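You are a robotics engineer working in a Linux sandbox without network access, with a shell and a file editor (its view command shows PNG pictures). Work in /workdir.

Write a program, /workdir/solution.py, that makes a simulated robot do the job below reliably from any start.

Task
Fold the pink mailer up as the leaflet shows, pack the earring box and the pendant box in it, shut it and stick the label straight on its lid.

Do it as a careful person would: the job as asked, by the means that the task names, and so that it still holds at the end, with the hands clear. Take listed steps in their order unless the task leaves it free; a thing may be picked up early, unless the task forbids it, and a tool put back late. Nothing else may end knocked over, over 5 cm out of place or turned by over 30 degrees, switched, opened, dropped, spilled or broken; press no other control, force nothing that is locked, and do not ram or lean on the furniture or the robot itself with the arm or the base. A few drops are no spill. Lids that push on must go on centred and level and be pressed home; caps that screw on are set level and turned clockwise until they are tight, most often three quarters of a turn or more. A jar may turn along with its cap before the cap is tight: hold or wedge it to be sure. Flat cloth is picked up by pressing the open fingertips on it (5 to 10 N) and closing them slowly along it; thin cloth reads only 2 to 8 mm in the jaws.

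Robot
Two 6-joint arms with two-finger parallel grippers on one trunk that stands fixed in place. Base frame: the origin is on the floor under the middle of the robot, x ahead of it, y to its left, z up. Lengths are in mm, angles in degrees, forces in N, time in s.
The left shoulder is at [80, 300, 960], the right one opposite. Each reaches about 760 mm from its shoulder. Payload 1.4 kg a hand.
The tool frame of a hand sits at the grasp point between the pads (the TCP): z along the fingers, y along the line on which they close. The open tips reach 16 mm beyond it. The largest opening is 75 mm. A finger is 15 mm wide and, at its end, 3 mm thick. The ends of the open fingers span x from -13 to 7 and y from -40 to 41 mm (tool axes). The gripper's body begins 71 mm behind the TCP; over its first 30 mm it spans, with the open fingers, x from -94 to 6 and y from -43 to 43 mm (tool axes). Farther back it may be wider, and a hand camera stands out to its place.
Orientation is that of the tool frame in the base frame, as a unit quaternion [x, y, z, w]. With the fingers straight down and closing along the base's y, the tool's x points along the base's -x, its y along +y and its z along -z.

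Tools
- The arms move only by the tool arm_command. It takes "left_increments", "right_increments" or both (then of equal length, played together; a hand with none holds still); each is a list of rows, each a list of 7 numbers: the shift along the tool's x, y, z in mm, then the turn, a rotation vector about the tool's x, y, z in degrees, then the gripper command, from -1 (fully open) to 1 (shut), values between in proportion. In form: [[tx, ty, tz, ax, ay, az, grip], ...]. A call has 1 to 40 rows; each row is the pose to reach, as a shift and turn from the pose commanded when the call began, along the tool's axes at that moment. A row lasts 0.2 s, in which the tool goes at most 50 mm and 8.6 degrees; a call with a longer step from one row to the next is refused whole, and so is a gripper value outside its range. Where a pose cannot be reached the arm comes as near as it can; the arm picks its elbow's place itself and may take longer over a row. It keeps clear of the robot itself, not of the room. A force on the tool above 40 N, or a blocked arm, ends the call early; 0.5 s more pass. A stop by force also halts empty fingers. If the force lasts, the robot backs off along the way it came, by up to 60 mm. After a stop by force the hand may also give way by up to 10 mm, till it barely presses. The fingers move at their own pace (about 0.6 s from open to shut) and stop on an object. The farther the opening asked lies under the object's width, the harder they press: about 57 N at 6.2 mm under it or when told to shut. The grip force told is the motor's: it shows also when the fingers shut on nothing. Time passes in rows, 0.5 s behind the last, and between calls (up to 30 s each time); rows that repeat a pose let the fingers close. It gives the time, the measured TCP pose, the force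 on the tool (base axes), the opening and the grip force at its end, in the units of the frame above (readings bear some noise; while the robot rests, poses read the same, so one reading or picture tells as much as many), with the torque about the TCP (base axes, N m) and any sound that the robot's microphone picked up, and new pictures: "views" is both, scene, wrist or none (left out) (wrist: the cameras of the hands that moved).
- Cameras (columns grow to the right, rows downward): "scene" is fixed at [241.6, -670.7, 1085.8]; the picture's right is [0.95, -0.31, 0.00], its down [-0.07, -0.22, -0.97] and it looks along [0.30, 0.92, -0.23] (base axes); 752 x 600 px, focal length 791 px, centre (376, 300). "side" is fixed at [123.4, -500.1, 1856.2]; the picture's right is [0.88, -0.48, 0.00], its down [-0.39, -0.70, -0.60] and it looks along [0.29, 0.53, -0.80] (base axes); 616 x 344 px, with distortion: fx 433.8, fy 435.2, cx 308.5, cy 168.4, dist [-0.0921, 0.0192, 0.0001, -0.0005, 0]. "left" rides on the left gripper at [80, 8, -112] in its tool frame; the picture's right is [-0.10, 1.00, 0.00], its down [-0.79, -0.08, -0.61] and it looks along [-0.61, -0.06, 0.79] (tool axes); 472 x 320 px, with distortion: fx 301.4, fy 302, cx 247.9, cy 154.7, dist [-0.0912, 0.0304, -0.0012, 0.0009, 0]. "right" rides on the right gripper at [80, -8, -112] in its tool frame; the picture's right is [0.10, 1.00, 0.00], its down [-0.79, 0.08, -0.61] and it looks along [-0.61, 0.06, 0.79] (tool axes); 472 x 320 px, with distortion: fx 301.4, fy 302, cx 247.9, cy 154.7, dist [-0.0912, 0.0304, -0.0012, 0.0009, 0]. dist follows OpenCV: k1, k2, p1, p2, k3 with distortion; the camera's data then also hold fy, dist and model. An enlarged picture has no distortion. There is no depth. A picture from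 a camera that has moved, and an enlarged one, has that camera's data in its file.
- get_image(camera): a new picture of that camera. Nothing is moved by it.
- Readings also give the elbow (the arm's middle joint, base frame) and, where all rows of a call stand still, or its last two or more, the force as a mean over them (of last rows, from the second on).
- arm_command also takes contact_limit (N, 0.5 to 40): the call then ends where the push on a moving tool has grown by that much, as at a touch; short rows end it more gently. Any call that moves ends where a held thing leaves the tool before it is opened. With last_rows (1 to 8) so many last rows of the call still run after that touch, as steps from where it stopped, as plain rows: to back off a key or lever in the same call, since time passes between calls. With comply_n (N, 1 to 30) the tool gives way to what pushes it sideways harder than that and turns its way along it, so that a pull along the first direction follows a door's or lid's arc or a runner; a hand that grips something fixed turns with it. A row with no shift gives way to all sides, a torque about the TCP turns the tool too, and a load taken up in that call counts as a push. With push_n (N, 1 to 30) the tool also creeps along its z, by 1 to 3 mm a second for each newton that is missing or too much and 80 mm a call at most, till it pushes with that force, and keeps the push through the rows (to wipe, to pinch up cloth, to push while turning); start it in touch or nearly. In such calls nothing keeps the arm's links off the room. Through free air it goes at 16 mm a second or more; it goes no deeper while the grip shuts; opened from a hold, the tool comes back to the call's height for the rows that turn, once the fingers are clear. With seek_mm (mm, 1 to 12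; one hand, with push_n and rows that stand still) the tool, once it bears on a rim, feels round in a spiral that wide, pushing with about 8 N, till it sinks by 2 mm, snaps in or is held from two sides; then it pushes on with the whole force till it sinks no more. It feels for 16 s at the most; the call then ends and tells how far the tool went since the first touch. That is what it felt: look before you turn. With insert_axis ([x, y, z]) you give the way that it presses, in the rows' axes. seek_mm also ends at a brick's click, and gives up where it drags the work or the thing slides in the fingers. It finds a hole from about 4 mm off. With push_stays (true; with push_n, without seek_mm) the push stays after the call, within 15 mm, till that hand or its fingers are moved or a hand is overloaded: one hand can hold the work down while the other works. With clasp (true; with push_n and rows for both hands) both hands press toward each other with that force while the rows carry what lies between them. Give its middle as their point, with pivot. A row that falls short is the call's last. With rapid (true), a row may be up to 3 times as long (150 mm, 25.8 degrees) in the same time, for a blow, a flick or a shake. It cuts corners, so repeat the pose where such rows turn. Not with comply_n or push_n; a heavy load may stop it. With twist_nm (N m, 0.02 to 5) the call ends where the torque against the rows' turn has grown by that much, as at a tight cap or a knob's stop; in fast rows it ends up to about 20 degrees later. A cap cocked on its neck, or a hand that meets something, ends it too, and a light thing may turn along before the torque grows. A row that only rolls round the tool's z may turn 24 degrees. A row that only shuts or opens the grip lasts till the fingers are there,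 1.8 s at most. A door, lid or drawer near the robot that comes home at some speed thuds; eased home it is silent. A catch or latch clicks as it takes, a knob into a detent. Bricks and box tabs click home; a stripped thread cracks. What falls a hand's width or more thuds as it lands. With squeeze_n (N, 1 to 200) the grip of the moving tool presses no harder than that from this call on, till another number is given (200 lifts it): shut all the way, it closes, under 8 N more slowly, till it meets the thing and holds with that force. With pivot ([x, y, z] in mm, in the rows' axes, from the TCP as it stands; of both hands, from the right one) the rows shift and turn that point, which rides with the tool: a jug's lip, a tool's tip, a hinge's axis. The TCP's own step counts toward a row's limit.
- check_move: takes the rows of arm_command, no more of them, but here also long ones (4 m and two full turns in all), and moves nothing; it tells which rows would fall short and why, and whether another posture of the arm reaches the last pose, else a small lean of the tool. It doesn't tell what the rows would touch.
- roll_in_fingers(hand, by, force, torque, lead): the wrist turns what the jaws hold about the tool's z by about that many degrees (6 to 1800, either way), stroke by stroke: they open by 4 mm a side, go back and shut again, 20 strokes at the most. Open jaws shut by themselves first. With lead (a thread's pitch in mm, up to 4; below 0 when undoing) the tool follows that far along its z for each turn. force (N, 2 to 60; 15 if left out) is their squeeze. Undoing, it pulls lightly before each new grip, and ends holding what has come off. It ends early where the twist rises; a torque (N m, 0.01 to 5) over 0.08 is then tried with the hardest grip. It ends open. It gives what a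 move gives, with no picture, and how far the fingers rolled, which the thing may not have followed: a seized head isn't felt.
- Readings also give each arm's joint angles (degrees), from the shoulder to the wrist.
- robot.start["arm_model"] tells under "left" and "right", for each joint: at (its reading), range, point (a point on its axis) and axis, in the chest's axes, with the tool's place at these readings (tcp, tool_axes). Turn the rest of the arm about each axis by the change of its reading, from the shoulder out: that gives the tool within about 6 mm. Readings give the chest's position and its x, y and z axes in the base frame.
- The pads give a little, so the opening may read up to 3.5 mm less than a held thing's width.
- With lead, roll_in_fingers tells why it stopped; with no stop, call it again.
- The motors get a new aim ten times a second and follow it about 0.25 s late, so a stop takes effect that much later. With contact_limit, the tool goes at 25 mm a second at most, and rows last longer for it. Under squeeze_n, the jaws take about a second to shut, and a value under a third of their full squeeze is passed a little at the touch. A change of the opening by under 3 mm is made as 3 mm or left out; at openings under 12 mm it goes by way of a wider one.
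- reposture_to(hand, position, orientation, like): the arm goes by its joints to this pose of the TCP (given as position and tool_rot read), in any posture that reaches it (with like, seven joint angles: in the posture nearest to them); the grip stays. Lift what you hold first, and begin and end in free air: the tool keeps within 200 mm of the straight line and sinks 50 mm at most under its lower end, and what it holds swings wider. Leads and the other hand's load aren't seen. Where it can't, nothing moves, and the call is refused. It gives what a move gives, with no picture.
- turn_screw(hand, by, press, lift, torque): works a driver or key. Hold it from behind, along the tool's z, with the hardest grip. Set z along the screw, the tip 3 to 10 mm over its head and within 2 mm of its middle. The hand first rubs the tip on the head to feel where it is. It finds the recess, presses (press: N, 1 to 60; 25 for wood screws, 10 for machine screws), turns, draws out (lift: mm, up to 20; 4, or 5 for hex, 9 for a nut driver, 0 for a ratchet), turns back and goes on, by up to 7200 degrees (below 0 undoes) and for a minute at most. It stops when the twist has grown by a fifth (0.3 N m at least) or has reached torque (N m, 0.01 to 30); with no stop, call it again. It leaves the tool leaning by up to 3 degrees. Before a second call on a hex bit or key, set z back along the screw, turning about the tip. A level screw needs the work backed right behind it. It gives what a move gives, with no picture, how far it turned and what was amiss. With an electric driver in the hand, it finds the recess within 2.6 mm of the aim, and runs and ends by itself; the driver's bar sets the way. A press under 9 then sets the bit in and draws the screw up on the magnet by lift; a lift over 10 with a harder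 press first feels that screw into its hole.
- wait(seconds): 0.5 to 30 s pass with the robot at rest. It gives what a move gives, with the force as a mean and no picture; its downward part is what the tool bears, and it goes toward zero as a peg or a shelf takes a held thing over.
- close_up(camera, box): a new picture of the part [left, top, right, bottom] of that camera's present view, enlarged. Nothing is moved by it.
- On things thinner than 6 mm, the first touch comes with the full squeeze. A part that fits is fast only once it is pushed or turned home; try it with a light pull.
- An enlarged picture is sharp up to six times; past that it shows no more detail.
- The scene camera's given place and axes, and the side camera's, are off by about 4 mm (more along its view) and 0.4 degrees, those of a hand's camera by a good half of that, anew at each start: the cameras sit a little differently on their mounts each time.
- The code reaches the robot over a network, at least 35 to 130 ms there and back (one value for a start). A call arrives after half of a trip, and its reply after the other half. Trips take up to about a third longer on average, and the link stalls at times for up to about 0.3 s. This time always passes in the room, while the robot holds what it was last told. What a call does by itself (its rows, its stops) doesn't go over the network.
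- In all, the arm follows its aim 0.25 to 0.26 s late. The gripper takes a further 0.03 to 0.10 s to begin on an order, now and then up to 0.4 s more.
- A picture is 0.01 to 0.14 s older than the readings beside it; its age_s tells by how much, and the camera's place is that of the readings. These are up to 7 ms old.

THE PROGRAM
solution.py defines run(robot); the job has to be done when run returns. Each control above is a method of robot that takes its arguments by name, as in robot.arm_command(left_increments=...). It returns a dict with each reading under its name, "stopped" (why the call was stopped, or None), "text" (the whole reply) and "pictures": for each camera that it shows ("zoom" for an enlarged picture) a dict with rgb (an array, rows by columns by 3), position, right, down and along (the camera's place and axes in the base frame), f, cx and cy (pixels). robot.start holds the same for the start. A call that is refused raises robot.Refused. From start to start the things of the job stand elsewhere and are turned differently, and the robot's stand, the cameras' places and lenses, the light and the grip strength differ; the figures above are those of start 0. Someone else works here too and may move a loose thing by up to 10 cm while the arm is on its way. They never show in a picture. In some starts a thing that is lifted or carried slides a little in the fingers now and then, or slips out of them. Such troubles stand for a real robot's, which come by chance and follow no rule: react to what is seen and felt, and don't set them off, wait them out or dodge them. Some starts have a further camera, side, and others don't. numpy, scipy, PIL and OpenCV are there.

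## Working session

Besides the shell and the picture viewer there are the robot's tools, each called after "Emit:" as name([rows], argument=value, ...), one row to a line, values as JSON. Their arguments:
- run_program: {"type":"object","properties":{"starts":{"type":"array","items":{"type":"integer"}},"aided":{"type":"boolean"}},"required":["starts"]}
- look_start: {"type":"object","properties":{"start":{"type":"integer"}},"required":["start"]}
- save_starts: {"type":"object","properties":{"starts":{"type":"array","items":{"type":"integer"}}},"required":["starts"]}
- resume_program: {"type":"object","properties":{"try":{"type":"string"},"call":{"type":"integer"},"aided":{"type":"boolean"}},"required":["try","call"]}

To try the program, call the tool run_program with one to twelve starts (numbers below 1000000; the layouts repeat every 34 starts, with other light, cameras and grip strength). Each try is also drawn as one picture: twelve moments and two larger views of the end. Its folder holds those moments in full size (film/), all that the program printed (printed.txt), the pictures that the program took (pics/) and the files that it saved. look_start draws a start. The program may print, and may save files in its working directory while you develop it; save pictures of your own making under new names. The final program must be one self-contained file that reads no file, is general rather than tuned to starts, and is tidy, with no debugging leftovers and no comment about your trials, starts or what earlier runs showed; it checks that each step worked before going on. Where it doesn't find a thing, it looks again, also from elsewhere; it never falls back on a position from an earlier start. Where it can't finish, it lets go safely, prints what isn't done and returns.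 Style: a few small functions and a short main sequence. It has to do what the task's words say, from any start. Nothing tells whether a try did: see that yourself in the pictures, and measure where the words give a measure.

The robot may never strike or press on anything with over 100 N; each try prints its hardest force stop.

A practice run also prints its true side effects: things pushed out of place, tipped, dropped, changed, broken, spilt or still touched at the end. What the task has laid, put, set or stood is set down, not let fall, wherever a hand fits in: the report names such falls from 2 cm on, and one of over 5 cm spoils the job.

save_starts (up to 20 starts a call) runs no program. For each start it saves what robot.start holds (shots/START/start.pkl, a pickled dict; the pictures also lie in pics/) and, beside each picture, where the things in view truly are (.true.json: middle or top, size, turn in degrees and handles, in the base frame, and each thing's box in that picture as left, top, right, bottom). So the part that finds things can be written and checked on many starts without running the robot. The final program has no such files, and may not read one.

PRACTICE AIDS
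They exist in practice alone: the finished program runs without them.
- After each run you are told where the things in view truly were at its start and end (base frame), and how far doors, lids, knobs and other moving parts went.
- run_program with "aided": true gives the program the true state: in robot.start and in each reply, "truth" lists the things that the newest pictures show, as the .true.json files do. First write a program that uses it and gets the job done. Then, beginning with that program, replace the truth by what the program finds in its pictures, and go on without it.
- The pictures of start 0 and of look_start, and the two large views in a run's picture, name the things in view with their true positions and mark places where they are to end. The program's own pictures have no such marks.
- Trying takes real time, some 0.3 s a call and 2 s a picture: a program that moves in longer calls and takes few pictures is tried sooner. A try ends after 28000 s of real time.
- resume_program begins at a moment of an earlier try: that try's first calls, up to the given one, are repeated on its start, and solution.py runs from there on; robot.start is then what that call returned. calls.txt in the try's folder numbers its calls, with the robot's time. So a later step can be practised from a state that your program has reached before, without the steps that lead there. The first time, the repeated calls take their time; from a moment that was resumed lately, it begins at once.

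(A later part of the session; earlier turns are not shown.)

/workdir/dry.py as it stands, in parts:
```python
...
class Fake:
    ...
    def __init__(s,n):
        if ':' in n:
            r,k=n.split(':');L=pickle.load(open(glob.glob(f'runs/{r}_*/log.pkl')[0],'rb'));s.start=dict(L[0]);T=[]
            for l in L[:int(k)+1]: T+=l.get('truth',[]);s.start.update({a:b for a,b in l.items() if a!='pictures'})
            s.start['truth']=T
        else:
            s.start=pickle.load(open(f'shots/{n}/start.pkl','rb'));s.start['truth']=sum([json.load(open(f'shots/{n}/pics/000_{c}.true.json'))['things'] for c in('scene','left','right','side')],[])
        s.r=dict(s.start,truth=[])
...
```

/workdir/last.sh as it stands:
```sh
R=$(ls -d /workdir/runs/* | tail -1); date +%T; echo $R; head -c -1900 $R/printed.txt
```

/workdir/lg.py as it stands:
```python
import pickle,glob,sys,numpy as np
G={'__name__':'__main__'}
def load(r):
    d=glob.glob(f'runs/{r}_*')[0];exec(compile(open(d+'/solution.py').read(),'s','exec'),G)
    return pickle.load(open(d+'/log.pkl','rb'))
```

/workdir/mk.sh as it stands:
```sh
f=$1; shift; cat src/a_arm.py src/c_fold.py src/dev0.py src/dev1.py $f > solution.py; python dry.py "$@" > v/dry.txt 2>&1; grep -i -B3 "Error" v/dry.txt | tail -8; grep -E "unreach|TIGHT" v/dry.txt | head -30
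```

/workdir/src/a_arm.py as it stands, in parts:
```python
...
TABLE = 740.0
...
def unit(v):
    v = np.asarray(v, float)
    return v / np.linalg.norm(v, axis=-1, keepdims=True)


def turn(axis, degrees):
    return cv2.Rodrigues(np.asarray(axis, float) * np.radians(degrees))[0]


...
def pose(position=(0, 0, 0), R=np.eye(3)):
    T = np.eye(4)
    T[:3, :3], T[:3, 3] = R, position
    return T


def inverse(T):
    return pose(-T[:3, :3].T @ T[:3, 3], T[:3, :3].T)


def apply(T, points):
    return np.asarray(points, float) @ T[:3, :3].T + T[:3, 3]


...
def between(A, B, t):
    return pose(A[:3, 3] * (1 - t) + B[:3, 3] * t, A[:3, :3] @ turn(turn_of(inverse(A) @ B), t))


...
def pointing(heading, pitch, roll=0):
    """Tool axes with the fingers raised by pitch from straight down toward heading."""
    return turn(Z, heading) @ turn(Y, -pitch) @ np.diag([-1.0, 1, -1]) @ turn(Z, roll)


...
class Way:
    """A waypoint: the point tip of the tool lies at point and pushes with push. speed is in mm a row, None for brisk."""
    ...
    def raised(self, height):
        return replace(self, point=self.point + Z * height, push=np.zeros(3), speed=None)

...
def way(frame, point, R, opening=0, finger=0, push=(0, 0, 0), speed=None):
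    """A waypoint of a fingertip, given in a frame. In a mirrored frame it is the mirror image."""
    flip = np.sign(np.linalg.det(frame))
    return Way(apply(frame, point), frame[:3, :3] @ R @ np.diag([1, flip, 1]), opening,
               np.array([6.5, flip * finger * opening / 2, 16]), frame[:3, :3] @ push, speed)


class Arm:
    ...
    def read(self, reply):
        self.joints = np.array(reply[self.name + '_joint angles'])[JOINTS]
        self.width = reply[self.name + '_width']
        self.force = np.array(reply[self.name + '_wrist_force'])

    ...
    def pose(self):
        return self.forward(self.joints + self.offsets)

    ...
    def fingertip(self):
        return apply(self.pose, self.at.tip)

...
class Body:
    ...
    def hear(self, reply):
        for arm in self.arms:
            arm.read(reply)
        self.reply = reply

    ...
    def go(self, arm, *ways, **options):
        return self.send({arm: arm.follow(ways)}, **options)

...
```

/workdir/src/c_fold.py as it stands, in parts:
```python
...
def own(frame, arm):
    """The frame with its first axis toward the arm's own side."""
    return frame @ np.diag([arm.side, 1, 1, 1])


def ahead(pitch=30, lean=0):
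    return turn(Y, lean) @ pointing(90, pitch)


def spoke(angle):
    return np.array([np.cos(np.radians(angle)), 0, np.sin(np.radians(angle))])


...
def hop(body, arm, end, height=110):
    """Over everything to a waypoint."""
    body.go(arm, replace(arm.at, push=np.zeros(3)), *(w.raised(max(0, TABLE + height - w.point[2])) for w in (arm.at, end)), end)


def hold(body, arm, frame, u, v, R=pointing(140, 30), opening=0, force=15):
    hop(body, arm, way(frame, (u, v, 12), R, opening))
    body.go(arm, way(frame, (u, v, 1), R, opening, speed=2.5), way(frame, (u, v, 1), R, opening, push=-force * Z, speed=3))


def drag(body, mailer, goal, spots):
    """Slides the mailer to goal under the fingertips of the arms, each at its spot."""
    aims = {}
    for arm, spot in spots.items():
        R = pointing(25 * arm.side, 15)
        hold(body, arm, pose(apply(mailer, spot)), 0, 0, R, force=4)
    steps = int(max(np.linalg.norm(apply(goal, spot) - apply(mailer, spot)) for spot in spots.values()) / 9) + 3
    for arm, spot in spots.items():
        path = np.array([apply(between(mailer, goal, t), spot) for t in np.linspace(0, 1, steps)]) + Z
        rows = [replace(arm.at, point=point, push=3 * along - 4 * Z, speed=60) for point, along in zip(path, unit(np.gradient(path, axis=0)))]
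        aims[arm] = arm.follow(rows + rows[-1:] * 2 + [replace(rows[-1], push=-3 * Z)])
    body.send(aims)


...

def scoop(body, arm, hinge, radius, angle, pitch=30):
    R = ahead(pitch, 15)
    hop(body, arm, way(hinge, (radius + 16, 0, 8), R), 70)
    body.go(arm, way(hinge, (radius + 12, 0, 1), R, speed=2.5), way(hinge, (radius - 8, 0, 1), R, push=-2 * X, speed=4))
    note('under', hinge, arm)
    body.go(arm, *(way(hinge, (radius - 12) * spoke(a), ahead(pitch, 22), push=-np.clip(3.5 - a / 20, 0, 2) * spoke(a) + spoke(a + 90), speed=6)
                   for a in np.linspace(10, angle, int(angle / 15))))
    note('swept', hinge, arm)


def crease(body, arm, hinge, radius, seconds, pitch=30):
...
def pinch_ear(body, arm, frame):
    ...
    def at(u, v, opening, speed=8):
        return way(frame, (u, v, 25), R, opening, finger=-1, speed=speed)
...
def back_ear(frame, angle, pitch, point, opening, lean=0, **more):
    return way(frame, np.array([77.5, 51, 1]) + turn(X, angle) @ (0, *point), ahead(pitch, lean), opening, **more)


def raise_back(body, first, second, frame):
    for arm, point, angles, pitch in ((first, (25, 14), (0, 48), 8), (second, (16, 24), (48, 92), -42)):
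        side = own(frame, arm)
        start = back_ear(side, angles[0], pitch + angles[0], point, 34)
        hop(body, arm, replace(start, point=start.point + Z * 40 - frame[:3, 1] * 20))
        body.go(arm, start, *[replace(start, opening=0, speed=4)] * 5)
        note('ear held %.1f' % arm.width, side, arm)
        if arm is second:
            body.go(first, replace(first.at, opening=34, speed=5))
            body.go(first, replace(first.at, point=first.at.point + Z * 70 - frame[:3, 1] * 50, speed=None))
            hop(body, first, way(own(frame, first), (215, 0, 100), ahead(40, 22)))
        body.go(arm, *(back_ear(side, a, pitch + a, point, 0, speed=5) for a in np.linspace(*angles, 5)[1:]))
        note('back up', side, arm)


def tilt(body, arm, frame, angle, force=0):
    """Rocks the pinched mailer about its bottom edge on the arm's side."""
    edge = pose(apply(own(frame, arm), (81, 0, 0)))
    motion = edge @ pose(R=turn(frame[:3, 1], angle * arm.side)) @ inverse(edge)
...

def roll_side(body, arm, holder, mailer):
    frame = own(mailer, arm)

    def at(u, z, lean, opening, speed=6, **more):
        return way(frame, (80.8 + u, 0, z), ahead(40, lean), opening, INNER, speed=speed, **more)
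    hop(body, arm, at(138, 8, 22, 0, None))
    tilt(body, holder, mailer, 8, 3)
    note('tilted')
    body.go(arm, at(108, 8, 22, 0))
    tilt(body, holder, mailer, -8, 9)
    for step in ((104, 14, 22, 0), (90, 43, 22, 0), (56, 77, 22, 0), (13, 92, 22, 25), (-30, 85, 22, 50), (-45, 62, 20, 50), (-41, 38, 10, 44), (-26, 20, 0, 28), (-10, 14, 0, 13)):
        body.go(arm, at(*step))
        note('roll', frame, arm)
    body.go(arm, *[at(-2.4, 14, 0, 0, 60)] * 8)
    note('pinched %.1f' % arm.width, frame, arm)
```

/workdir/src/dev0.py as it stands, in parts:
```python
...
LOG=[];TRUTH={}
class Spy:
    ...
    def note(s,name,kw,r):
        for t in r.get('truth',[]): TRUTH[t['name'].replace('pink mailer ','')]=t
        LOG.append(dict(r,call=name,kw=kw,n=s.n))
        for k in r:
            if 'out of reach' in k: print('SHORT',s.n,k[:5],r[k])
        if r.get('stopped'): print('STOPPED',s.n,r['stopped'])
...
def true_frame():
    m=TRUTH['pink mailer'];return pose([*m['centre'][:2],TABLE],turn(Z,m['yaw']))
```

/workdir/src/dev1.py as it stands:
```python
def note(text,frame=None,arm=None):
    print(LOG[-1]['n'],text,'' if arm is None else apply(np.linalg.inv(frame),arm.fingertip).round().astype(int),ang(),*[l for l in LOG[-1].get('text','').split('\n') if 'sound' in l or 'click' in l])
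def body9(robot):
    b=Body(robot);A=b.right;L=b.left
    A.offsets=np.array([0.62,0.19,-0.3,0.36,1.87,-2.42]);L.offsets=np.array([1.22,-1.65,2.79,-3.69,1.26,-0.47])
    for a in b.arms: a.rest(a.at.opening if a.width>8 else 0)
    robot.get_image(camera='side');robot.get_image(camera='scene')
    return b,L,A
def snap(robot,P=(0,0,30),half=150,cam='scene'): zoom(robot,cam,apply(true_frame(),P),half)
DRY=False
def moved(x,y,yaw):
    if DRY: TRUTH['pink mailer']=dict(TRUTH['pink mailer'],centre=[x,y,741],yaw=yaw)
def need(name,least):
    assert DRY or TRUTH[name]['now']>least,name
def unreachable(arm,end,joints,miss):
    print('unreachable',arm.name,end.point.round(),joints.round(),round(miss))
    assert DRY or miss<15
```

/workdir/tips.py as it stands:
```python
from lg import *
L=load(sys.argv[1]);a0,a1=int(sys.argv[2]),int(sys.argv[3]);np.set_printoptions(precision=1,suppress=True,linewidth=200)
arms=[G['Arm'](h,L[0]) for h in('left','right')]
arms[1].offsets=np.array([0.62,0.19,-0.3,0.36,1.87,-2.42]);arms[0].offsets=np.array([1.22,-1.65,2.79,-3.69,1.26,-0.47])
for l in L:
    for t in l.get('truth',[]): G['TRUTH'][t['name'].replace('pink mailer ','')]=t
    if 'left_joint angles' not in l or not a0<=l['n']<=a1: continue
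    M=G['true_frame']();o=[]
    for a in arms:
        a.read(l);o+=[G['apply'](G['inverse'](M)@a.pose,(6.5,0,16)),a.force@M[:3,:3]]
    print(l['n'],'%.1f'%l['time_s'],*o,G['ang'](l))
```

```bash
cd /workdir && python - <<'E'
s=open('src/c_fold.py').read()
s=s[:s.index('def drag')]+'''def drag(body, arm, spot, shift):
    """Slides the flat mailer under a fingertip. The soft arm trails, so the aim runs on until the fingertip is there."""
    hold(body, arm, pose(spot), 0, 0, pointing(25 * arm.side, 20), force=4)
    for _ in range(4):
        rest = (spot + shift - arm.fingertip) * (1, 1, 0)
        if np.linalg.norm(rest) > 5:
            body.go(arm, replace(arm.at, point=arm.at.point + rest, push=3.5 * unit(shift) - 4 * Z, speed=9))
            note('drag %s' % rest)
    body.go(arm, replace(arm.at, point=arm.fingertip, push=-3 * Z, speed=9))


def pry(body, arm, hinge, radius):
    """Lifts a flat flap by the friction of a fingertip on its edge. The flap lies along the first axis of hinge."""
    R = ahead(22, -4)
    hop(body, arm, way(hinge, (radius + 11, 0, 10), R))
    body.go(arm, way(hinge, (radius + 10, 0, -1), R, speed=2.5), way(hinge, (radius + 10, 0, -1), R, push=-3 * Z, speed=2.5),
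            *[way(hinge, (radius - 2, 0, -1), R, push=(-force, 0, -3), speed=2) for force in (5.5, 5.5, 3.5)],
            *(way(hinge, (radius - 2) * spoke(a), R, push=-3.5 * spoke(a) + min(a / 15, 1) * spoke(a + 90), speed=3) for a in range(3, 50, 9)))
    note('pried', hinge, arm)
    body.go(arm, way(hinge, (radius + 18) * spoke(42), R, speed=6))


'''+s[s.index('def scoop'):]
s=s.replace("    hop(body, arm, way(hinge, (radius + 16, 0, 8), R), 70)\n    body.go(arm, way(hinge, (radius + 12","    body.go(arm, way(hinge, (radius + 22) * spoke(25), R), way(hinge, (radius + 14, 0, 8), R), way(hinge, (radius + 12")
open('src/c_fold.py','w').write(s)
E
cat > e9.py <<'E'
def main(robot):
    b,L,A=body9(robot);S=lambda a:own(true_frame(),a)
    def park(a,v=0): hop(b,a,way(S(a),(210,v,120),ahead(30,0)))
    def lift(arm,H,r,name):
        for k in range(3):
            pry(b,arm,S(arm)@H,r);robot.get_image(camera=arm.name)
            if TRUTH[name]['now']>7 or DRY: break
        need(name,7)
    park(L);p=true_frame()[:3,3];drag(b,A,p,(430,30,TABLE)-p);moved(430,30,-76)
    park(A,-60)
    H=pose((52,-51,0),turn(Z,-90))@np.diag([1,-1,1,1])
    hold(b,L,S(L),-10,15,turn(X,-30)@pointing(160,38));lift(A,H,57.3,'front wall')
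    hold(b,L,S(L),35,32,turn(X,-15)@pointing(160,40),force=11)
    crease(b,A,S(A)@H,57.3,4,38);need('front wall',80)
    for arm,other in((A,L),(L,A)):
        park(arm,-40);hold(b,other,S(other),55,10,pointing(160,35),force=8)
        pinch_ear(b,arm,S(arm))
        hold(b,other,S(other),40,78,pointing(160,35))
        H=pose((78.4,75,0));lift(arm,H,47.1,arm.name+' back ear');crease(b,arm,S(arm)@H,47.1,.5)
    park(L);drag(b,A,apply(true_frame(),(0,20,0)),(-45,0,0));moved(385,30,-76)
    park(A);snap(robot);robot.get_image(camera='side');note('ready')
    for n in('left front','left back','right front','right back'): need(n+' ear',80)
    raise_back(b,L,A,true_frame());snap(robot);need('back wall',75)
    roll_side(b,L,A,true_frame());snap(robot)
E
sh mk.sh e9.py 9
```

```text
TIGHT l:main420/raise_back/hop plat 20 platCmd 16
TIGHT l:main421/roll_side/hop plat 3 platCmd -1
TIGHT l:main421/roll_side plat 5 platCmd 8
```

```bash
cd /workdir && sed -i 's/(-45,0,0));moved(385/(-22,0,0));moved(408/' e9.py; sh mk.sh e9.py 9
```

```text
TIGHT l:main421/roll_side/hop platCmd 22
```

Emit:
run_program(starts=[9], aided=true)

```text
start 9: the program crashed; ended at 75 s after 24 calls; force stops 0; side effects: mailer is still touched; picture: runs/033_start9/film.png
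truly, at the start (base frame, mm): pink mailer middle [398.0, 17.0, 741.0], turned -76.0 degrees; earring box middle [448.0, 272.0, 749.0], turned 8.0 degrees; pink mailer inside top [402.0, 18.0, 742.0], turned -76.0 degrees; pendant box middle [369.0, 354.0, 749.0], turned 118.0 degrees; label middle [578.0, -217.0, 802.0], turned -81.0 degrees; black clay slug middle [435.0, -420.0, 747.0], turned -90.0 degrees; white clay slug middle [435.0, -485.0, 747.0], turned -90.0 degrees; pink mailer left inner wall middle [355.0, 183.0, 741.0], turned to -0.0 degrees (shut 90.0, open 0.0); pink mailer left front ear middle [297.0, 95.0, 741.0], turned to -0.0 degrees (shut 90.0, open 0.0); pink mailer left wall top middle [363.0, 154.0, 741.0], turned to -0.0 degrees (shut 90.0, open 0.0); pink mailer left outer wall middle [370.0, 124.0, 741.0], turned to -0.0 degrees (shut 90.0, open 0.0); purple clay slug middle [505.0, -425.0, 747.0], turned -90.0 degrees; pink clay slug middle [505.0, -490.0, 747.0], turned -90.0 degrees; pink mailer left back ear middle [449.0, 134.0, 741.0], turned to 0.0 degrees (shut 90.0, open 0.0); pink mailer front wall middle [321.0, -3.0, 741.0], turned to 0.0 degrees (shut 90.0, open 0.0); daisy clay bead middle [435.0, 370.0, 748.0], turned -90.0 degrees
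truly, at the end (base frame, mm): pink mailer middle [408.0, 21.0, 741.0], turned -75.0 degrees; earring box middle [448.0, 272.0, 749.0], turned 8.0 degrees; pink mailer inside top [412.0, 22.0, 742.0], turned -75.0 degrees; pendant box middle [369.0, 354.0, 749.0], turned 118.0 degrees; label middle [578.0, -217.0, 802.0], turned -81.0 degrees; pink mailer back wall middle [486.0, 41.0, 741.0], turned to 0.0 degrees (shut 90.0, open 0.0); pink mailer right front ear middle [358.0, -96.0, 741.0], turned to 0.0 degrees (shut 90.0, open 0.0); pink mailer front wall middle [331.0, 1.0, 741.0], turned to 0.0 degrees (shut 90.0, open 0.0); pink mailer right outer wall middle [436.0, -86.0, 741.0], turned to 0.0 degrees (shut 90.0, open 0.0); pink mailer right back ear middle [509.0, -57.0, 741.0], turned to 0.0 degrees (shut 90.0, open 0.0); pink mailer left outer wall middle [381.0, 127.0, 741.0], turned to 0.0 degrees (shut 90.0, open 0.0); pink mailer left back ear middle [459.0, 138.0, 741.0], turned to 0.0 degrees (shut 90.0, open 0.0); pink mailer lid middle [562.0, 61.0, 741.0], turned to -0.0 degrees (shut 90.0, open 0.0); pink mailer right wall top middle [444.0, -116.0, 741.0], turned to 0.0 degrees (shut 90.0, open 0.0); pink mailer left front ear middle [307.0, 99.0, 741.0], turned to 0.0 degrees (shut 90.0, open 0.0); pink mailer left wall top middle [373.0, 158.0, 741.0], turned to 0.0 degrees (shut 90.0, open 0.0)
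truly, parts that move: pink mailer left inner wall turns from 90 (shut) to 0 (open) degrees: -0 at the start, -0 to -0 on the way, 0 at the end; pink mailer left front ear turns from 90 (shut) to 0 (open) degrees: -0 at the start, -0 to -0 on the way, 0 at the end; pink mailer left wall top turns from 90 (shut) to 0 (open) degrees: -0 at the start, -0 to -0 on the way, 0 at the end; pink mailer left outer wall turns from 90 (shut) to 0 (open) degrees: -0 at the start, -0 to -0 on the way, 0 at the end; pink mailer left back ear turns from 90 (shut) to 0 (open) degrees: 0 at the start, 0 to 0 on the way, 0 at the end; pink mailer front wall turns from 90 (shut) to 0 (open) degrees: 0 at the start, 0 to 0.1 on the way, 0 at the end; pink mailer left lid wing turns from 90 (shut) to 0 (open) degrees: 0 at the start, 0 to 0 on the way, 0 at the end; pink mailer back wall turns from 90 (shut) to 0 (open) degrees: -0 at the start, -0 to -0 on the way, 0 at the end
6 drag [32.51 11.63 -0.  ]  M411,23,741,-76,0 
7 drag [-12.08  -3.3   -0.  ]  M411,23,741,-76,0 
8 drag [-11.1   -6.05  -0.  ]  M408,21,741,-76,0 
14 pried [15  5 44] M408,21,741,-76,0 
18 pried [14  4 43] M408,21,741,-75,0 
22 pried [14  5 45] M408,21,741,-75,0 
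Traceback (most recent call last):
  File "solution.py", line 371, in run
    try: main(robot)
         ~~~~^^^^^^^
  File "solution.py", line 409, in main
    hold(b,L,S(L),-10,15,turn(X,-30)@pointing(160,38));lift(A,H,57.3,'front wall')
                                                       ~~~~^^^^^^^^^^^^^^^^^^^^^^^
  File "solution.py", line 405, in lift
    need(name,7)
    ~~~~^^^^^^^^
  File "solution.py", line 394, in need
    assert DRY or TRUTH[name]['now']>least,name
           ^^^^^^^^^^^^^^^^^^^^^^^^^^^^^^^
AssertionError: front wall
```

```bash
cd /workdir && . ./last.sh | head -42
```

```text
07:27:12
/workdir/runs/033_start9
```

```bash
cd /workdir && python - <<'E'
s=open('src/c_fold.py').read()
s=s[:s.index('def drag')]+'''def carried(grip, motion, **changes):
    return replace(grip, point=apply(motion, grip.point), R=motion[:3, :3] @ grip.R, **changes)


def pinch(body, arm, grip):
    """Comes down on a standing wall and shuts the fingers on it."""
    hop(body, arm, replace(grip, point=grip.point + 45 * Z - 25 * grip.R[:, 2]))
    body.go(arm, grip, *[replace(grip, opening=0, speed=4)] * 4)
    note('pinched %.1f' % arm.width)
    return 0.5 < arm.width < 9


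def let_go(body, arm, opening=30):
    body.go(arm, replace(arm.at, push=np.zeros(3)), *[replace(arm.at, opening=opening, push=np.zeros(3), speed=4)] * 2)
    body.go(arm, replace(arm.at, point=arm.at.point + 55 * Z - 25 * arm.at.R[:, 2], speed=None))


def carry(body, arm, mailer, goal):
    grip = arm.at.raised(1.5)
    body.go(arm, *(carried(grip, between(mailer, goal, t) @ inverse(mailer), speed=10) for t in np.linspace(0, 1, 6)))


def pry(body, arm, hinge, radius):
    """Lifts a flat flap by the friction of a fingertip on its edge. The flap lies along the first axis of hinge."""
    R = ahead(22, -4)
    hop(body, arm, way(hinge, (radius + 11, 0, 10), R))
    body.go(arm, way(hinge, (radius + 10, 0, 2), R, speed=3), way(hinge, (radius + 8, 0, -1), R, push=-3 * Z, speed=2.5),
            *[way(hinge, (radius - 2, 0, -1), R, push=(-5.5, 0, -3), speed=2)] * 2)
    t = apply(np.linalg.inv(hinge), arm.fingertip).round(1)
    body.go(arm, way(hinge, (radius - 2, 0, -1), R, push=(-4, 0, -3), speed=2),
            *(way(hinge, (radius - 2) * spoke(a), R, push=-4 * spoke(a) + min((a - 3) / 9, 1) * spoke(a + 90), speed=2 + a / 20) for a in range(3, 50, 9)))
    note('pried %s' % t, hinge, arm)
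    body.go(arm, way(hinge, (radius + 18) * spoke(42), R, speed=6))


'''+s[s.index('def scoop'):]
s=s[:s.index('def raise_back')]+'''def raise_back(body, first, second, frame):
    for arm, point, angles, pitch in ((first, (25, 14), (0, 48), 8), (second, (16, 24), (48, 92), -42)):
        side = own(frame, arm)
        pinch(body, arm, back_ear(side, angles[0], pitch + angles[0], point, 34))
        if arm is second:
            let_go(body, first)
            hop(body, first, way(own(frame, first), (215, 0, 100), ahead(40, 22)))
        body.go(arm, *(back_ear(side, a, pitch + a, point, 0, speed=5) for a in np.linspace(*angles, 5)[1:]))
        note('back up', side, arm)


def tilt(body, arm, frame, angle, force=0):
    """Rocks the pinched mailer about its bottom edge on the arm's side."""
    edge = pose(apply(own(frame, arm), (81, 0, 0)))
    body.go(arm, carried(arm.at, edge @ pose(R=turn(frame[:3, 1], angle * arm.side)) @ inverse(edge), push=-force * Z, speed=3))


'''+s[s.index('def roll_side'):]
open('src/c_fold.py','w').write(s)
E
cat > e9.py <<'E'
def main(robot):
    b,L,A=body9(robot);S=lambda a:own(true_frame(),a)
    def park(a,v=0): hop(b,a,way(S(a),(210,v,120),ahead(30,0)))
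    def lift(arm,H,r,name):
        for k in range(3):
            pry(b,arm,S(arm)@H,r);robot.get_image(camera=arm.name)
            if TRUTH[name]['now']>7 or DRY: break
        need(name,7)
    def back(arm,other):
        park(arm,40);hold(b,other,S(other),40,78,pointing(160,35))
        H=pose((78.4,75,0));lift(arm,H,47.1,arm.name+' back ear');crease(b,arm,S(arm)@H,47.1,.5)
    back(A,L);park(L)
    pinch(b,A,back_ear(S(A),0,20,(22,10),34));carry(b,A,true_frame(),pose((425,20,TABLE),turn(Z,-90)));let_go(b,A);moved(425,20,-90);note('carried')
    park(A,-60)
    H=pose((52,-51,0),turn(Z,-90))@np.diag([1,-1,1,1])
    hold(b,L,S(L),-10,15,turn(X,-30)@pointing(160,38));lift(A,H,57.3,'front wall')
    hold(b,L,S(L),35,32,turn(X,-15)@pointing(160,40),force=11)
    crease(b,A,S(A)@H,57.3,4,38);need('front wall',80)
    for arm,other in((A,L),(L,A)):
        park(arm,-40);hold(b,other,S(other),55,10,pointing(160,35),force=8)
        pinch_ear(b,arm,S(arm))
    back(L,A);park(A)
    pinch(b,L,back_ear(S(L),0,20,(22,10),34));carry(b,L,true_frame(),pose((385,0,TABLE),turn(Z,-90)));let_go(b,L);moved(385,0,-90)
    snap(robot);robot.get_image(camera='side');note('ready')
    for n in('left front','left back','right front','right back'): need(n+' ear',80)
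    raise_back(b,L,A,true_frame());snap(robot);need('back wall',75)
    roll_side(b,L,A,true_frame());snap(robot)
E
sh mk.sh e9.py 9
```

```text
(no output)
```

Emit:
run_program(starts=[9], aided=true)

```text
start 9: the program crashed; ended at 120 s after 39 calls; force stops 0; side effects: mailer is still touched; picture: runs/034_start9/film.png
truly, at the start (base frame, mm): pink mailer middle [398.0, 17.0, 741.0], turned -76.0 degrees; earring box middle [448.0, 272.0, 749.0], turned 8.0 degrees; pink mailer inside top [402.0, 18.0, 742.0], turned -76.0 degrees; pendant box middle [369.0, 354.0, 749.0], turned 118.0 degrees; label middle [578.0, -217.0, 802.0], turned -81.0 degrees; black clay slug middle [435.0, -420.0, 747.0], turned -90.0 degrees; white clay slug middle [435.0, -485.0, 747.0], turned -90.0 degrees; pink mailer left inner wall middle [355.0, 183.0, 741.0], turned to -0.0 degrees (shut 90.0, open 0.0); pink mailer left front ear middle [297.0, 95.0, 741.0], turned to -0.0 degrees (shut 90.0, open 0.0); pink mailer left wall top middle [363.0, 154.0, 741.0], turned to -0.0 degrees (shut 90.0, open 0.0); pink mailer left outer wall middle [370.0, 124.0, 741.0], turned to -0.0 degrees (shut 90.0, open 0.0); purple clay slug middle [505.0, -425.0, 747.0], turned -90.0 degrees; pink clay slug middle [505.0, -490.0, 747.0], turned -90.0 degrees; pink mailer left back ear middle [449.0, 134.0, 741.0], turned to 0.0 degrees (shut 90.0, open 0.0); pink mailer front wall middle [321.0, -3.0, 741.0], turned to 0.0 degrees (shut 90.0, open 0.0); daisy clay bead middle [435.0, 370.0, 748.0], turned -90.0 degrees
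truly, at the end (base frame, mm): pink mailer middle [421.0, 20.0, 741.0], turned -90.0 degrees; earring box middle [448.0, 272.0, 749.0], turned 8.0 degrees; pink mailer inside top [425.0, 20.0, 742.0], turned -90.0 degrees; pendant box middle [369.0, 354.0, 749.0], turned 118.0 degrees; label middle [578.0, -217.0, 802.0], turned -81.0 degrees; pink mailer back wall middle [501.0, 20.0, 741.0], turned to 0.0 degrees (shut 90.0, open 0.0); pink mailer front wall middle [341.0, 20.0, 741.0], turned to 0.0 degrees (shut 90.0, open 0.0); pink mailer right front ear middle [342.0, -81.0, 741.0], turned to 0.4 degrees (shut 90.0, open 0.0); pink mailer right back ear middle [499.0, -59.0, 763.0], turned to 89.9 degrees (shut 90.0, open 0.0); pink mailer right outer wall middle [421.0, -90.0, 741.0], turned to 0.0 degrees (shut 90.0, open 0.0); pink mailer left outer wall middle [421.0, 130.0, 741.0], turned to 0.0 degrees (shut 90.0, open 0.0); pink mailer left back ear middle [499.0, 120.0, 741.0], turned to 0.1 degrees (shut 90.0, open 0.0); pink mailer lid middle [580.0, 20.0, 741.0], turned to 0.4 degrees (shut 90.0, open 0.0); pink mailer right wall top middle [421.0, -121.0, 741.0], turned to 0.0 degrees (shut 90.0, open 0.0); pink mailer left wall top middle [421.0, 161.0, 741.0], turned to 0.0 degrees (shut 90.0, open 0.0); pink mailer left front ear middle [343.0, 121.0, 741.0], turned to 0.0 degrees (shut 90.0, open 0.0)
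truly, parts that move: pink mailer left inner wall turns from 90 (shut) to 0 (open) degrees: -0 at the start, -0 to -0 on the way, 0 at the end; pink mailer left front ear turns from 90 (shut) to 0 (open) degrees: -0 at the start, -0 to -0 on the way, 0 at the end; pink mailer left wall top turns from 90 (shut) to 0 (open) degrees: -0 at the start, -0 to -0 on the way, 0 at the end; pink mailer left outer wall turns from 90 (shut) to 0 (open) degrees: -0 at the start, -0.2 to -0 on the way, 0 at the end; pink mailer left back ear turns from 90 (shut) to 0 (open) degrees: 0 at the start, 0 to 0.1 on the way, 0.1 at the end; pink mailer front wall turns from 90 (shut) to 0 (open) degrees: 0 at the start, 0 to 0 on the way, 0 at the end; pink mailer right inner wall turns from 90 (shut) to 0 (open) degrees: -0 at the start, -0 to -0 on the way, 0 at the end; pink mailer right wall top turns from 90 (shut) to 0 (open) degrees: -0 at the start, -0 to -0 on the way, 0 at the end
8 pried [44.4 -1.8  0. ] [12 -7 26] M398,17,741,-76,0 rBE9
11 under [45  1  1] M398,17,741,-75,0 rBE6
12 swept [-34  -1  14] M398,17,741,-75,0 rBE160
15 creased [24 -1 47] M398,17,741,-75,0 rBE95
18 pinched 1.1  M396,19,741,-74,0 rBE90
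21 carried  M421,20,742,-90,0 B-1 Lid1 rBE90
27 pried [58.4 -0.4 -0.1] [17  3 43] M421,20,741,-90,0 rBE90
32 pried [58.6 -3.6 -0.5] [16  4 42] M421,20,741,-90,0 rBE90
37 pried [58.9 -3.2 -0.7] [13  6 46] M421,20,741,-90,0 rBE90
Traceback (most recent call last):
  File "solution.py", line 379, in run
    try: main(robot)
         ~~~~^^^^^^^
  File "solution.py", line 421, in main
    hold(b,L,S(L),-10,15,turn(X,-30)@pointing(160,38));lift(A,H,57.3,'front wall')
                                                       ~~~~^^^^^^^^^^^^^^^^^^^^^^^
  File "solution.py", line 413, in lift
    need(name,7)
    ~~~~^^^^^^^^
  File "solution.py", line 402, in need
    assert DRY or TRUTH[name]['now']>least,name
           ^^^^^^^^^^^^^^^^^^^^^^^^^^^^^^^
AssertionError: front wall
```

```bash
cd /workdir && . ./last.sh | head -42
```

```text
07:31:16
/workdir/runs/034_start9
```

```bash
cd /workdir && python - <<'E'
s=open('src/dev0.py').read()
s=s.replace("LOG.append(dict(r,call=name,kw=kw,n=s.n))","LOG.append(dict(r,call=name,kw=kw,n=s.n,state=[[np.asarray(x).tolist() for x in(a.aim,a.trend,a.goal,a.offsets,a.at.point,a.at.R,a.at.opening,a.at.tip,a.at.push)] for a in ARMS]))").replace("LOG=[];","ARMS=[];LOG=[];")
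open('src/dev0.py','w').write(s)
s=open('src/dev1.py').read()
s=s.replace("    robot.get_image(camera='side')","    ARMS[:]=b.arms;restore(b)\n    robot.get_image(camera='side')")
s+='''def restore(b):
    for a,s in zip(b.arms,STATE):
        s=[np.array(x) for x in s];a.aim,a.trend,a.goal,a.offsets=s[:4];a.at=Way(s[4],s[5],float(s[6]),s[7],s[8])
'''
open('src/dev1.py','w').write(s)
E
cat > state.py <<'E'
import sys,pickle,glob
s=[]
if ':' in sys.argv[1]:
    r,k=sys.argv[1].split(':');s=pickle.load(open(glob.glob(f'runs/{r}_*/log.pkl')[0],'rb'));s=[l for l in s if l['n']==int(k)][0].get('state',[])
print('STATE=',s,';CALL0=',sys.argv[1].split(':')[1] if ':' in sys.argv[1] else 0)
E
sed -i 's/s.n=0;/s.n=CALL0;/' src/dev0.py; sed -i 's/for l in L\[:int(k)+1\]:/for l in [l for l in L if l["n"]<=int(k)]:/' dry.py
sed -i 's#cat src/a_arm.py src/c_fold.py src/dev0.py src/dev1.py $f#python state.py $1 > v/state.py; cat src/a_arm.py src/c_fold.py src/dev0.py src/dev1.py v/state.py $f#' mk.sh
cat > e10.py <<'E'
def main(robot):
    b,L,A=body9(robot);S=lambda a:own(true_frame(),a)
    for a in b.arms: b.hear(robot.reposture_to(hand=a.name,position=robot.start[a.name+'_position'],orientation=robot.start[a.name+'_tool_rot']))
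    r=57.3
    def trial(arm,R,F,dwell,first):
        HH=lambda:S(arm)@pose((52,-51,0),turn(Z,-90))@np.diag([1,-1,1,1]);H=HH()
        w=lambda p,**k:way(H,p,R,**k)
        st=lambda:'%.1f,%.0f,%.1f:%.1f'%(*apply(np.linalg.inv(HH()),arm.fingertip),TRUTH['front wall']['now'])
        if first: hop(b,arm,w((r+9,0,10)),30);robot.get_image(camera='right')
        b.go(arm,w((r+9,0,3),speed=5),w((r+8,0,-1),push=-3*Z,speed=2.5),*[w((r-2,0,-1),push=(-5,0,-3),speed=2)]*2);o=[st()]
        up=[w((r-2,0,-1),push=(-F,0,-3),speed=1),w((r-2,0,3),push=(-F,0,0),speed=2),w((r-3,0,12),push=(-F,0,1),speed=3)]
        for part in ([up[:2],up[2:]] if dwell else [up]): b.go(arm,*part)
        o+=[st()]
        b.go(arm,w((r+9,0,10),speed=5))
        return ' '.join(o)+' |'
    hold(b,L,S(L),-10,15,turn(X,-30)@pointing(160,38))
    for p,l in((22,-4),(22,4),(22,10),(22,16),(8,4),(8,10),(35,4),(35,10),(22,-14),(22,0),(8,-4)):
        print(p,l,*[trial(A,ahead(p,l),F,d,d) for F,d in ((4,1),(4,0),(2.5,0))])
E
sh mk.sh e10.py 034:22; sed -n 20,25p runs/034_start9/calls.txt | cut -c1-150
```

```text
20 60.8 s arm_command
21 62.9 s arm_command
22 67.3 s arm_command
23 74.1 s arm_command
24 77.1 s arm_command
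25 84.3 s arm_command
```

Emit:
resume_program(try="034_start9", call=22, aided=true)

```text
start 9: the program ran to its end; ended at 329 s after 138 calls; force stops 0; side effects: mailer is still touched; picture: runs/035_start9/film.png
truly, at the start (base frame, mm): pink mailer middle [398.0, 17.0, 741.0], turned -76.0 degrees; earring box middle [448.0, 272.0, 749.0], turned 8.0 degrees; pink mailer inside top [402.0, 18.0, 742.0], turned -76.0 degrees; pendant box middle [369.0, 354.0, 749.0], turned 118.0 degrees; label middle [578.0, -217.0, 802.0], turned -81.0 degrees; black clay slug middle [435.0, -420.0, 747.0], turned -90.0 degrees; white clay slug middle [435.0, -485.0, 747.0], turned -90.0 degrees; pink mailer left inner wall middle [355.0, 183.0, 741.0], turned to -0.0 degrees (shut 90.0, open 0.0); pink mailer left front ear middle [297.0, 95.0, 741.0], turned to -0.0 degrees (shut 90.0, open 0.0); pink mailer left wall top middle [363.0, 154.0, 741.0], turned to -0.0 degrees (shut 90.0, open 0.0); pink mailer left outer wall middle [370.0, 124.0, 741.0], turned to -0.0 degrees (shut 90.0, open 0.0); purple clay slug middle [505.0, -425.0, 747.0], turned -90.0 degrees; pink clay slug middle [505.0, -490.0, 747.0], turned -90.0 degrees; pink mailer left back ear middle [449.0, 134.0, 741.0], turned to 0.0 degrees (shut 90.0, open 0.0); pink mailer front wall middle [321.0, -3.0, 741.0], turned to 0.0 degrees (shut 90.0, open 0.0); daisy clay bead middle [435.0, 370.0, 748.0], turned -90.0 degrees
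truly, at the end (base frame, mm): pink mailer middle [424.0, 19.0, 741.0], turned -89.0 degrees; earring box middle [448.0, 272.0, 749.0], turned 8.0 degrees; pink mailer inside top [428.0, 19.0, 742.0], turned -89.0 degrees; pendant box middle [369.0, 354.0, 749.0], turned 118.0 degrees; label middle [578.0, -217.0, 802.0], turned -81.0 degrees; pink mailer back wall middle [504.0, 20.0, 741.0], turned to 0.0 degrees (shut 90.0, open 0.0); pink mailer front wall middle [344.0, 17.0, 741.0], turned to 0.0 degrees (shut 90.0, open 0.0); pink mailer right front ear middle [347.0, -83.0, 741.0], turned to 0.3 degrees (shut 90.0, open 0.0); pink mailer right back ear middle [504.0, -58.0, 763.0], turned to 89.8 degrees (shut 90.0, open 0.0); pink mailer right outer wall middle [426.0, -91.0, 741.0], turned to 0.0 degrees (shut 90.0, open 0.0); pink mailer left outer wall middle [422.0, 129.0, 741.0], turned to 0.2 degrees (shut 90.0, open 0.0); pink mailer left back ear middle [501.0, 121.0, 741.0], turned to 0.3 degrees (shut 90.0, open 0.0); pink mailer lid middle [583.0, 21.0, 741.0], turned to -0.0 degrees (shut 90.0, open 0.0); pink mailer right wall top middle [426.0, -123.0, 741.0], turned to -0.0 degrees (shut 90.0, open 0.0); pink mailer left wall top middle [422.0, 160.0, 741.0], turned to -0.0 degrees (shut 90.0, open 0.0); pink mailer left front ear middle [344.0, 118.0, 741.0], turned to 0.0 degrees (shut 90.0, open 0.0)
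truly, parts that move: pink mailer left inner wall turns from 90 (shut) to 0 (open) degrees: -0 at the start, -0 to -0 on the way, 0 at the end; pink mailer left front ear turns from 90 (shut) to 0 (open) degrees: -0 at the start, -0 to -0 on the way, 0 at the end; pink mailer left wall top turns from 90 (shut) to 0 (open) degrees: -0 at the start, -0 to -0 on the way, -0 at the end; pink mailer left outer wall turns from 90 (shut) to 0 (open) degrees: -0 at the start, -0.2 to 0.3 on the way, 0.2 at the end; pink mailer left back ear turns from 90 (shut) to 0 (open) degrees: 0 at the start, 0 to 0.3 on the way, 0.3 at the end; pink mailer front wall turns from 90 (shut) to 0 (open) degrees: 0 at the start, -0.1 to 10.1 on the way, 0 at the end; pink mailer right inner wall turns from 90 (shut) to 0 (open) degrees: -0 at the start, -0 to -0 on the way, 0 at the end; pink mailer right wall top turns from 90 (shut) to 0 (open) degrees: -0 at the start, -0 to -0 on the way, -0 at the end
22 -4 59.0,-2,-0.3:0.0 57.7,-1,11.0:9.8 | 58.6,-3,-0.1:-0.0 57.8,-3,8.8:7.6 | 59.0,-4,-0.4:-0.0 58.6,-2,9.4:8.4 |
22 4 58.2,-3,-0.4:-0.0 57.3,-1,10.3:8.7 | 57.8,-2,-0.2:-0.0 57.2,-2,10.0:8.7 | 58.4,-3,-0.1:-0.0 38.6,9,21.2:0.7 |
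22 10 58.0,-2,-0.1:0.6 27.0,12,28.0:0.5 | 58.1,-4,-0.3:0.4 26.8,12,27.1:0.6 | 57.7,-5,-0.0:0.5 38.7,7,20.2:1.3 |
22 16 58.4,-3,0.1:1.0 57.4,-2,8.4:8.0 | 62.7,-5,0.2:0.0 27.5,14,28.6:0.0 | 58.3,-5,0.2:0.0 40.2,9,22.0:0.0 |
8 4 58.6,0,-0.0:-0.0 57.7,1,9.3:8.2 | 58.6,-2,-0.2:-0.0 55.2,-2,13.2:-0.1 | 58.0,-4,0.1:-0.0 39.9,6,19.2:0.3 |
8 10 58.3,0,0.0:0.2 57.1,1,10.2:8.4 | 57.9,-2,0.4:-0.0 38.3,7,19.0:0.1 | 57.9,-2,0.4:0.1 42.9,6,18.0:1.0 |
35 4 62.4,-2,-0.4:1.0 56.1,-2,10.4:9.5 | 62.3,-4,-0.7:0.0 26.4,14,30.2:0.4 | 58.7,-3,-0.3:0.3 58.1,-2,9.6:8.6 |
35 10 63.4,-2,-0.3:0.0 24.0,13,29.3:0.0 | 62.5,-7,-0.7:0.0 22.4,13,31.4:0.0 | 63.5,-6,-0.2:0.0 33.4,10,24.0:0.0 |
22 -14 58.9,0,-0.4:-0.0 57.3,1,11.8:10.1 | 58.5,-1,-0.1:-0.0 57.6,-0,10.0:8.1 | 58.8,-1,-0.5:-0.0 58.6,-0,10.6:8.8 |
22 0 58.6,-2,-0.4:-0.0 57.4,-1,10.7:9.2 | 59.0,-1,-0.7:-0.0 57.5,-1,9.9:8.6 | 58.4,-3,-0.3:-0.0 38.8,10,21.2:0.5 |
8 -4 58.8,1,-0.2:0.4 57.7,2,9.7:8.8 | 58.7,2,-0.5:0.6 57.8,3,10.3:9.2 | 58.3,-1,0.1:0.1 58.5,-1,10.1:9.2 |
```

```bash
cd /workdir && python - <<'E'
s=open('src/c_fold.py').read()
s=s[:s.index("    R = ahead(22, -4)")]+'''    R = ahead(22, -12)
    hop(body, arm, way(hinge, (radius + 11, 0, 10), R))
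    body.go(arm, way(hinge, (radius + 10, 0, 2), R, speed=3), way(hinge, (radius + 8, 0, -1), R, push=-3 * Z, speed=2.5),
            *[way(hinge, (radius - 2, 0, -1), R, push=(-5.5, 0, -3), speed=2)] * 2)
    t = apply(np.linalg.inv(hinge), arm.fingertip).round(1)
    body.go(arm, way(hinge, (radius - 2, 0, -1), R, push=(-3.5, 0, -3), speed=2),
            *(way(hinge, radius * spoke(a), ahead(22, min(-12, -4 - 0.65 * a)), push=-3.5 * spoke(a) + (a > 3) * spoke(a + 90), speed=3)
              for a in range(3, 40, 9)))
    note('pried %s' % t, hinge, arm)
    body.go(arm, way(hinge, (radius + 18) * spoke(33), R, speed=6))


'''+s[s.index('def scoop'):]
open('src/c_fold.py','w').write(s)
E
sed -i 's/S(other),40,78,pointing(160,35)/S(other),55,78,pointing(160,42)/' e9.py; sh mk.sh e9.py 9
```

```text
TIGHT r:main427/lift/pry armsCmd 29
```

Emit:
run_program(starts=[9], aided=true)

```text
start 9: the program crashed; ended at 123 s after 36 calls; force stops 0; side effects: mailer is still touched; picture: runs/036_start9/film.png
truly, at the start (base frame, mm): pink mailer middle [398.0, 17.0, 741.0], turned -76.0 degrees; earring box middle [448.0, 272.0, 749.0], turned 8.0 degrees; pink mailer inside top [402.0, 18.0, 742.0], turned -76.0 degrees; pendant box middle [369.0, 354.0, 749.0], turned 118.0 degrees; label middle [578.0, -217.0, 802.0], turned -81.0 degrees; black clay slug middle [435.0, -420.0, 747.0], turned -90.0 degrees; white clay slug middle [435.0, -485.0, 747.0], turned -90.0 degrees; pink mailer left inner wall middle [355.0, 183.0, 741.0], turned to -0.0 degrees (shut 90.0, open 0.0); pink mailer left front ear middle [297.0, 95.0, 741.0], turned to -0.0 degrees (shut 90.0, open 0.0); pink mailer left wall top middle [363.0, 154.0, 741.0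], turned to -0.0 degrees (shut 90.0, open 0.0); pink mailer left outer wall middle [370.0, 124.0, 741.0], turned to -0.0 degrees (shut 90.0, open 0.0); purple clay slug middle [505.0, -425.0, 747.0], turned -90.0 degrees; pink clay slug middle [505.0, -490.0, 747.0], turned -90.0 degrees; pink mailer left back ear middle [449.0, 134.0, 741.0], turned to 0.0 degrees (shut 90.0, open 0.0); pink mailer front wall middle [321.0, -3.0, 741.0], turned to 0.0 degrees (shut 90.0, open 0.0); daisy clay bead middle [435.0, 370.0, 748.0], turned -90.0 degrees
truly, at the end (base frame, mm): pink mailer middle [456.0, 22.0, 741.0], turned -75.0 degrees; earring box middle [448.0, 272.0, 749.0], turned 8.0 degrees; pink mailer inside top [460.0, 23.0, 742.0], turned -75.0 degrees; pendant box middle [369.0, 354.0, 749.0], turned 118.0 degrees; label middle [578.0, -217.0, 802.0], turned -81.0 degrees; pink mailer back wall middle [533.0, 43.0, 741.0], turned to 0.0 degrees (shut 90.0, open 0.0); pink mailer left back ear middle [505.0, 140.0, 741.0], turned to 0.3 degrees (shut 90.0, open 0.0); pink mailer left outer wall middle [427.0, 128.0, 741.0], turned to 0.1 degrees (shut 90.0, open 0.0); pink mailer front wall middle [380.0, 1.0, 750.0], turned to 18.0 degrees (shut 90.0, open 0.0); pink mailer left wall top middle [418.0, 158.0, 741.0], turned to 0.1 degrees (shut 90.0, open 0.0); pink mailer right front ear middle [408.0, -96.0, 750.0], turned to 0.2 degrees (shut 90.0, open 0.0); pink mailer left front ear middle [355.0, 98.0, 750.0], turned to 0.5 degrees (shut 90.0, open 0.0); pink mailer right back ear middle [552.0, -33.0, 763.0], turned to 89.2 degrees (shut 90.0, open 0.0); pink mailer left inner wall middle [410.0, 188.0, 741.0], turned to 0.1 degrees (shut 90.0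, open 0.0); pink mailer lid middle [609.0, 64.0, 741.0], turned to -0.0 degrees (shut 90.0, open 0.0); pink mailer left lid wing middle [585.0, 155.0, 741.0], turned to 0.4 degrees (shut 90.0, open 0.0)
truly, parts that move: pink mailer left inner wall turns from 90 (shut) to 0 (open) degrees: -0 at the start, -0 to 0.1 on the way, 0.1 at the end; pink mailer left front ear turns from 90 (shut) to 0 (open) degrees: -0 at the start, -0 to 0.6 on the way, 0.5 at the end; pink mailer left wall top turns from 90 (shut) to 0 (open) degrees: -0 at the start, -0 to 0.1 on the way, 0.1 at the end; pink mailer left outer wall turns from 90 (shut) to 0 (open) degrees: -0 at the start, -0 to 0.4 on the way, 0.1 at the end; pink mailer left back ear turns from 90 (shut) to 0 (open) degrees: 0 at the start, 0 to 0.3 on the way, 0.3 at the end; pink mailer front wall turns from 90 (shut) to 0 (open) degrees: 0 at the start, 0 to 37.6 on the way, 18 at the end; pink mailer right inner wall turns from 90 (shut) to 0 (open) degrees: -0 at the start, -0 to -0 on the way, 0 at the end; pink mailer right wall top turns from 90 (shut) to 0 (open) degrees: -0 at the start, -0 to -0 on the way, 0 at the end
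8 pried [45.  -1.3 -0.4] [33 -1 33] M398,17,741,-75,0 rBE44
11 under [45  1  2] M398,17,741,-75,0 rBE14
12 swept [-34  -1  13] M398,17,741,-75,0 rBE162
15 creased [25 -1 47] M398,17,741,-75,0 rBE95
18 pinched 1.1  M396,19,741,-74,0 rBE90
21 carried  M423,20,741,-90,0 B-1 lFE1 rBE89
27 pried [57.9 -1.6 -0.4] [47 -1 36] M424,20,741,-90,0 F38 lFE1 rBE89
32 under [57  3  0] M423,21,741,-90,0 F8 rBE89
33 swept [ 11 -21  -1] M455,22,741,-75,0 F10 rBE89
36 creased [28  1 62] M456,22,741,-75,0 F18 rBE89
Traceback (most recent call last):
  File "solution.py", line 380, in run
    try: main(robot)
         ~~~~^^^^^^^
  File "solution.py", line 429, in main
    crease(b,A,S(A)@H,57.3,4,38);need('front wall',80)
                                 ~~~~^^^^^^^^^^^^^^^^^
  File "solution.py", line 404, in need
    assert DRY or TRUTH[name]['now']>least,name
           ^^^^^^^^^^^^^^^^^^^^^^^^^^^^^^^
AssertionError: front wall
```

```bash
cd /workdir && . ./last.sh | head -42
```

```text
07:46:24
/workdir/runs/036_start9
```

```bash
cd /workdir && python tips.py 036 26 36; ls runs/036_start9/film; sed -n 27,36p runs/036_start9/calls.txt
```

```text
26 87.4 [10.5 16.7  0.7] [-1.8 -1.8 16.2] [  53.6 -108.9   -0.4] [  2.7 -10.3   4.5] M423,20,741,-90,0 lFE1 rBE89
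27 91.0 [ 9.9 16.2  0.7] [-1.3 -2.2 17.5] [ 53.1 -98.9  36.2] [ 3.  -9.1  0.9] M424,20,741,-90,0 F38 lFE1 rBE89
28 92.3 [10.1 17.1  0.9] [-2.4 -1.9 18.2] [  51.5 -118.4   42.7] [-2.1  3.7 -1.3] M423,20,741,-90,0 F12 lFE1 rBE89
30 99.6 [-32.7  33.2  15.5] [0.2 0.1 2.7] [  50.  -114.5   42.5] [-1.8  4.1 -1.8] M423,21,741,-90,0 F12 lFE1 rBE89
31 102.2 [-35.3  32.2  -0.6] [ 0.2  0.4 13.1] [  50.  -114.5   42.5] [-1.7  3.7 -1.8] M423,21,741,-90,0 F12 lFE1 rBE89
32 107.1 [-35.4  31.9  -0.9] [ 0.3  1.4 14.4] [  49.1 -108.4    0.3] [ 2.9 -7.4  5.6] M423,21,741,-90,0 F8 rBE89
33 113.5 [-35.   26.8  -0.9] [-0.3  1.2 12. ] [  47.3 -109.7   -1. ] [  8.4 -20.   21.7] M455,22,741,-75,0 F10 rBE89
34 114.9 [-35.2  27.6  -1.1] [-2.2  1.3 13.6] [  46.4 -112.    -2.9] [  7.9 -16.9  30. ] M455,22,741,-75,0 F10 rBE89
35 119.4 [-35.4  26.6  -1.1] [-1.3  2.  12.9] [  46.4 -112.6   -2.8] [  8.6 -16.   29.8] M456,22,741,-75,0 F10 rBE89
36 123.0 [-35.5  26.1  -1. ] [-0.7  1.1 14.1] [  21.7 -121.6   61.8] [-1.8  3.5 -1.5] M456,22,741,-75,0 F18 rBE89
00_0s.png
01_10s.png
02_18s.png
03_31s.png
04_37s.png
05_57s.png
06_63s.png
07_84s.png
08_91s.png
09_107s.png
10_114s.png
11_123s.png
27 91.0 s arm_command
28 92.3 s arm_command
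29 92.4 s get_image
30 99.6 s arm_command
31 102.2 s arm_command
32 107.1 s arm_command
33 113.5 s arm_command
34 114.9 s arm_command
35 119.4 s wait
36 123.0 s arm_command
```

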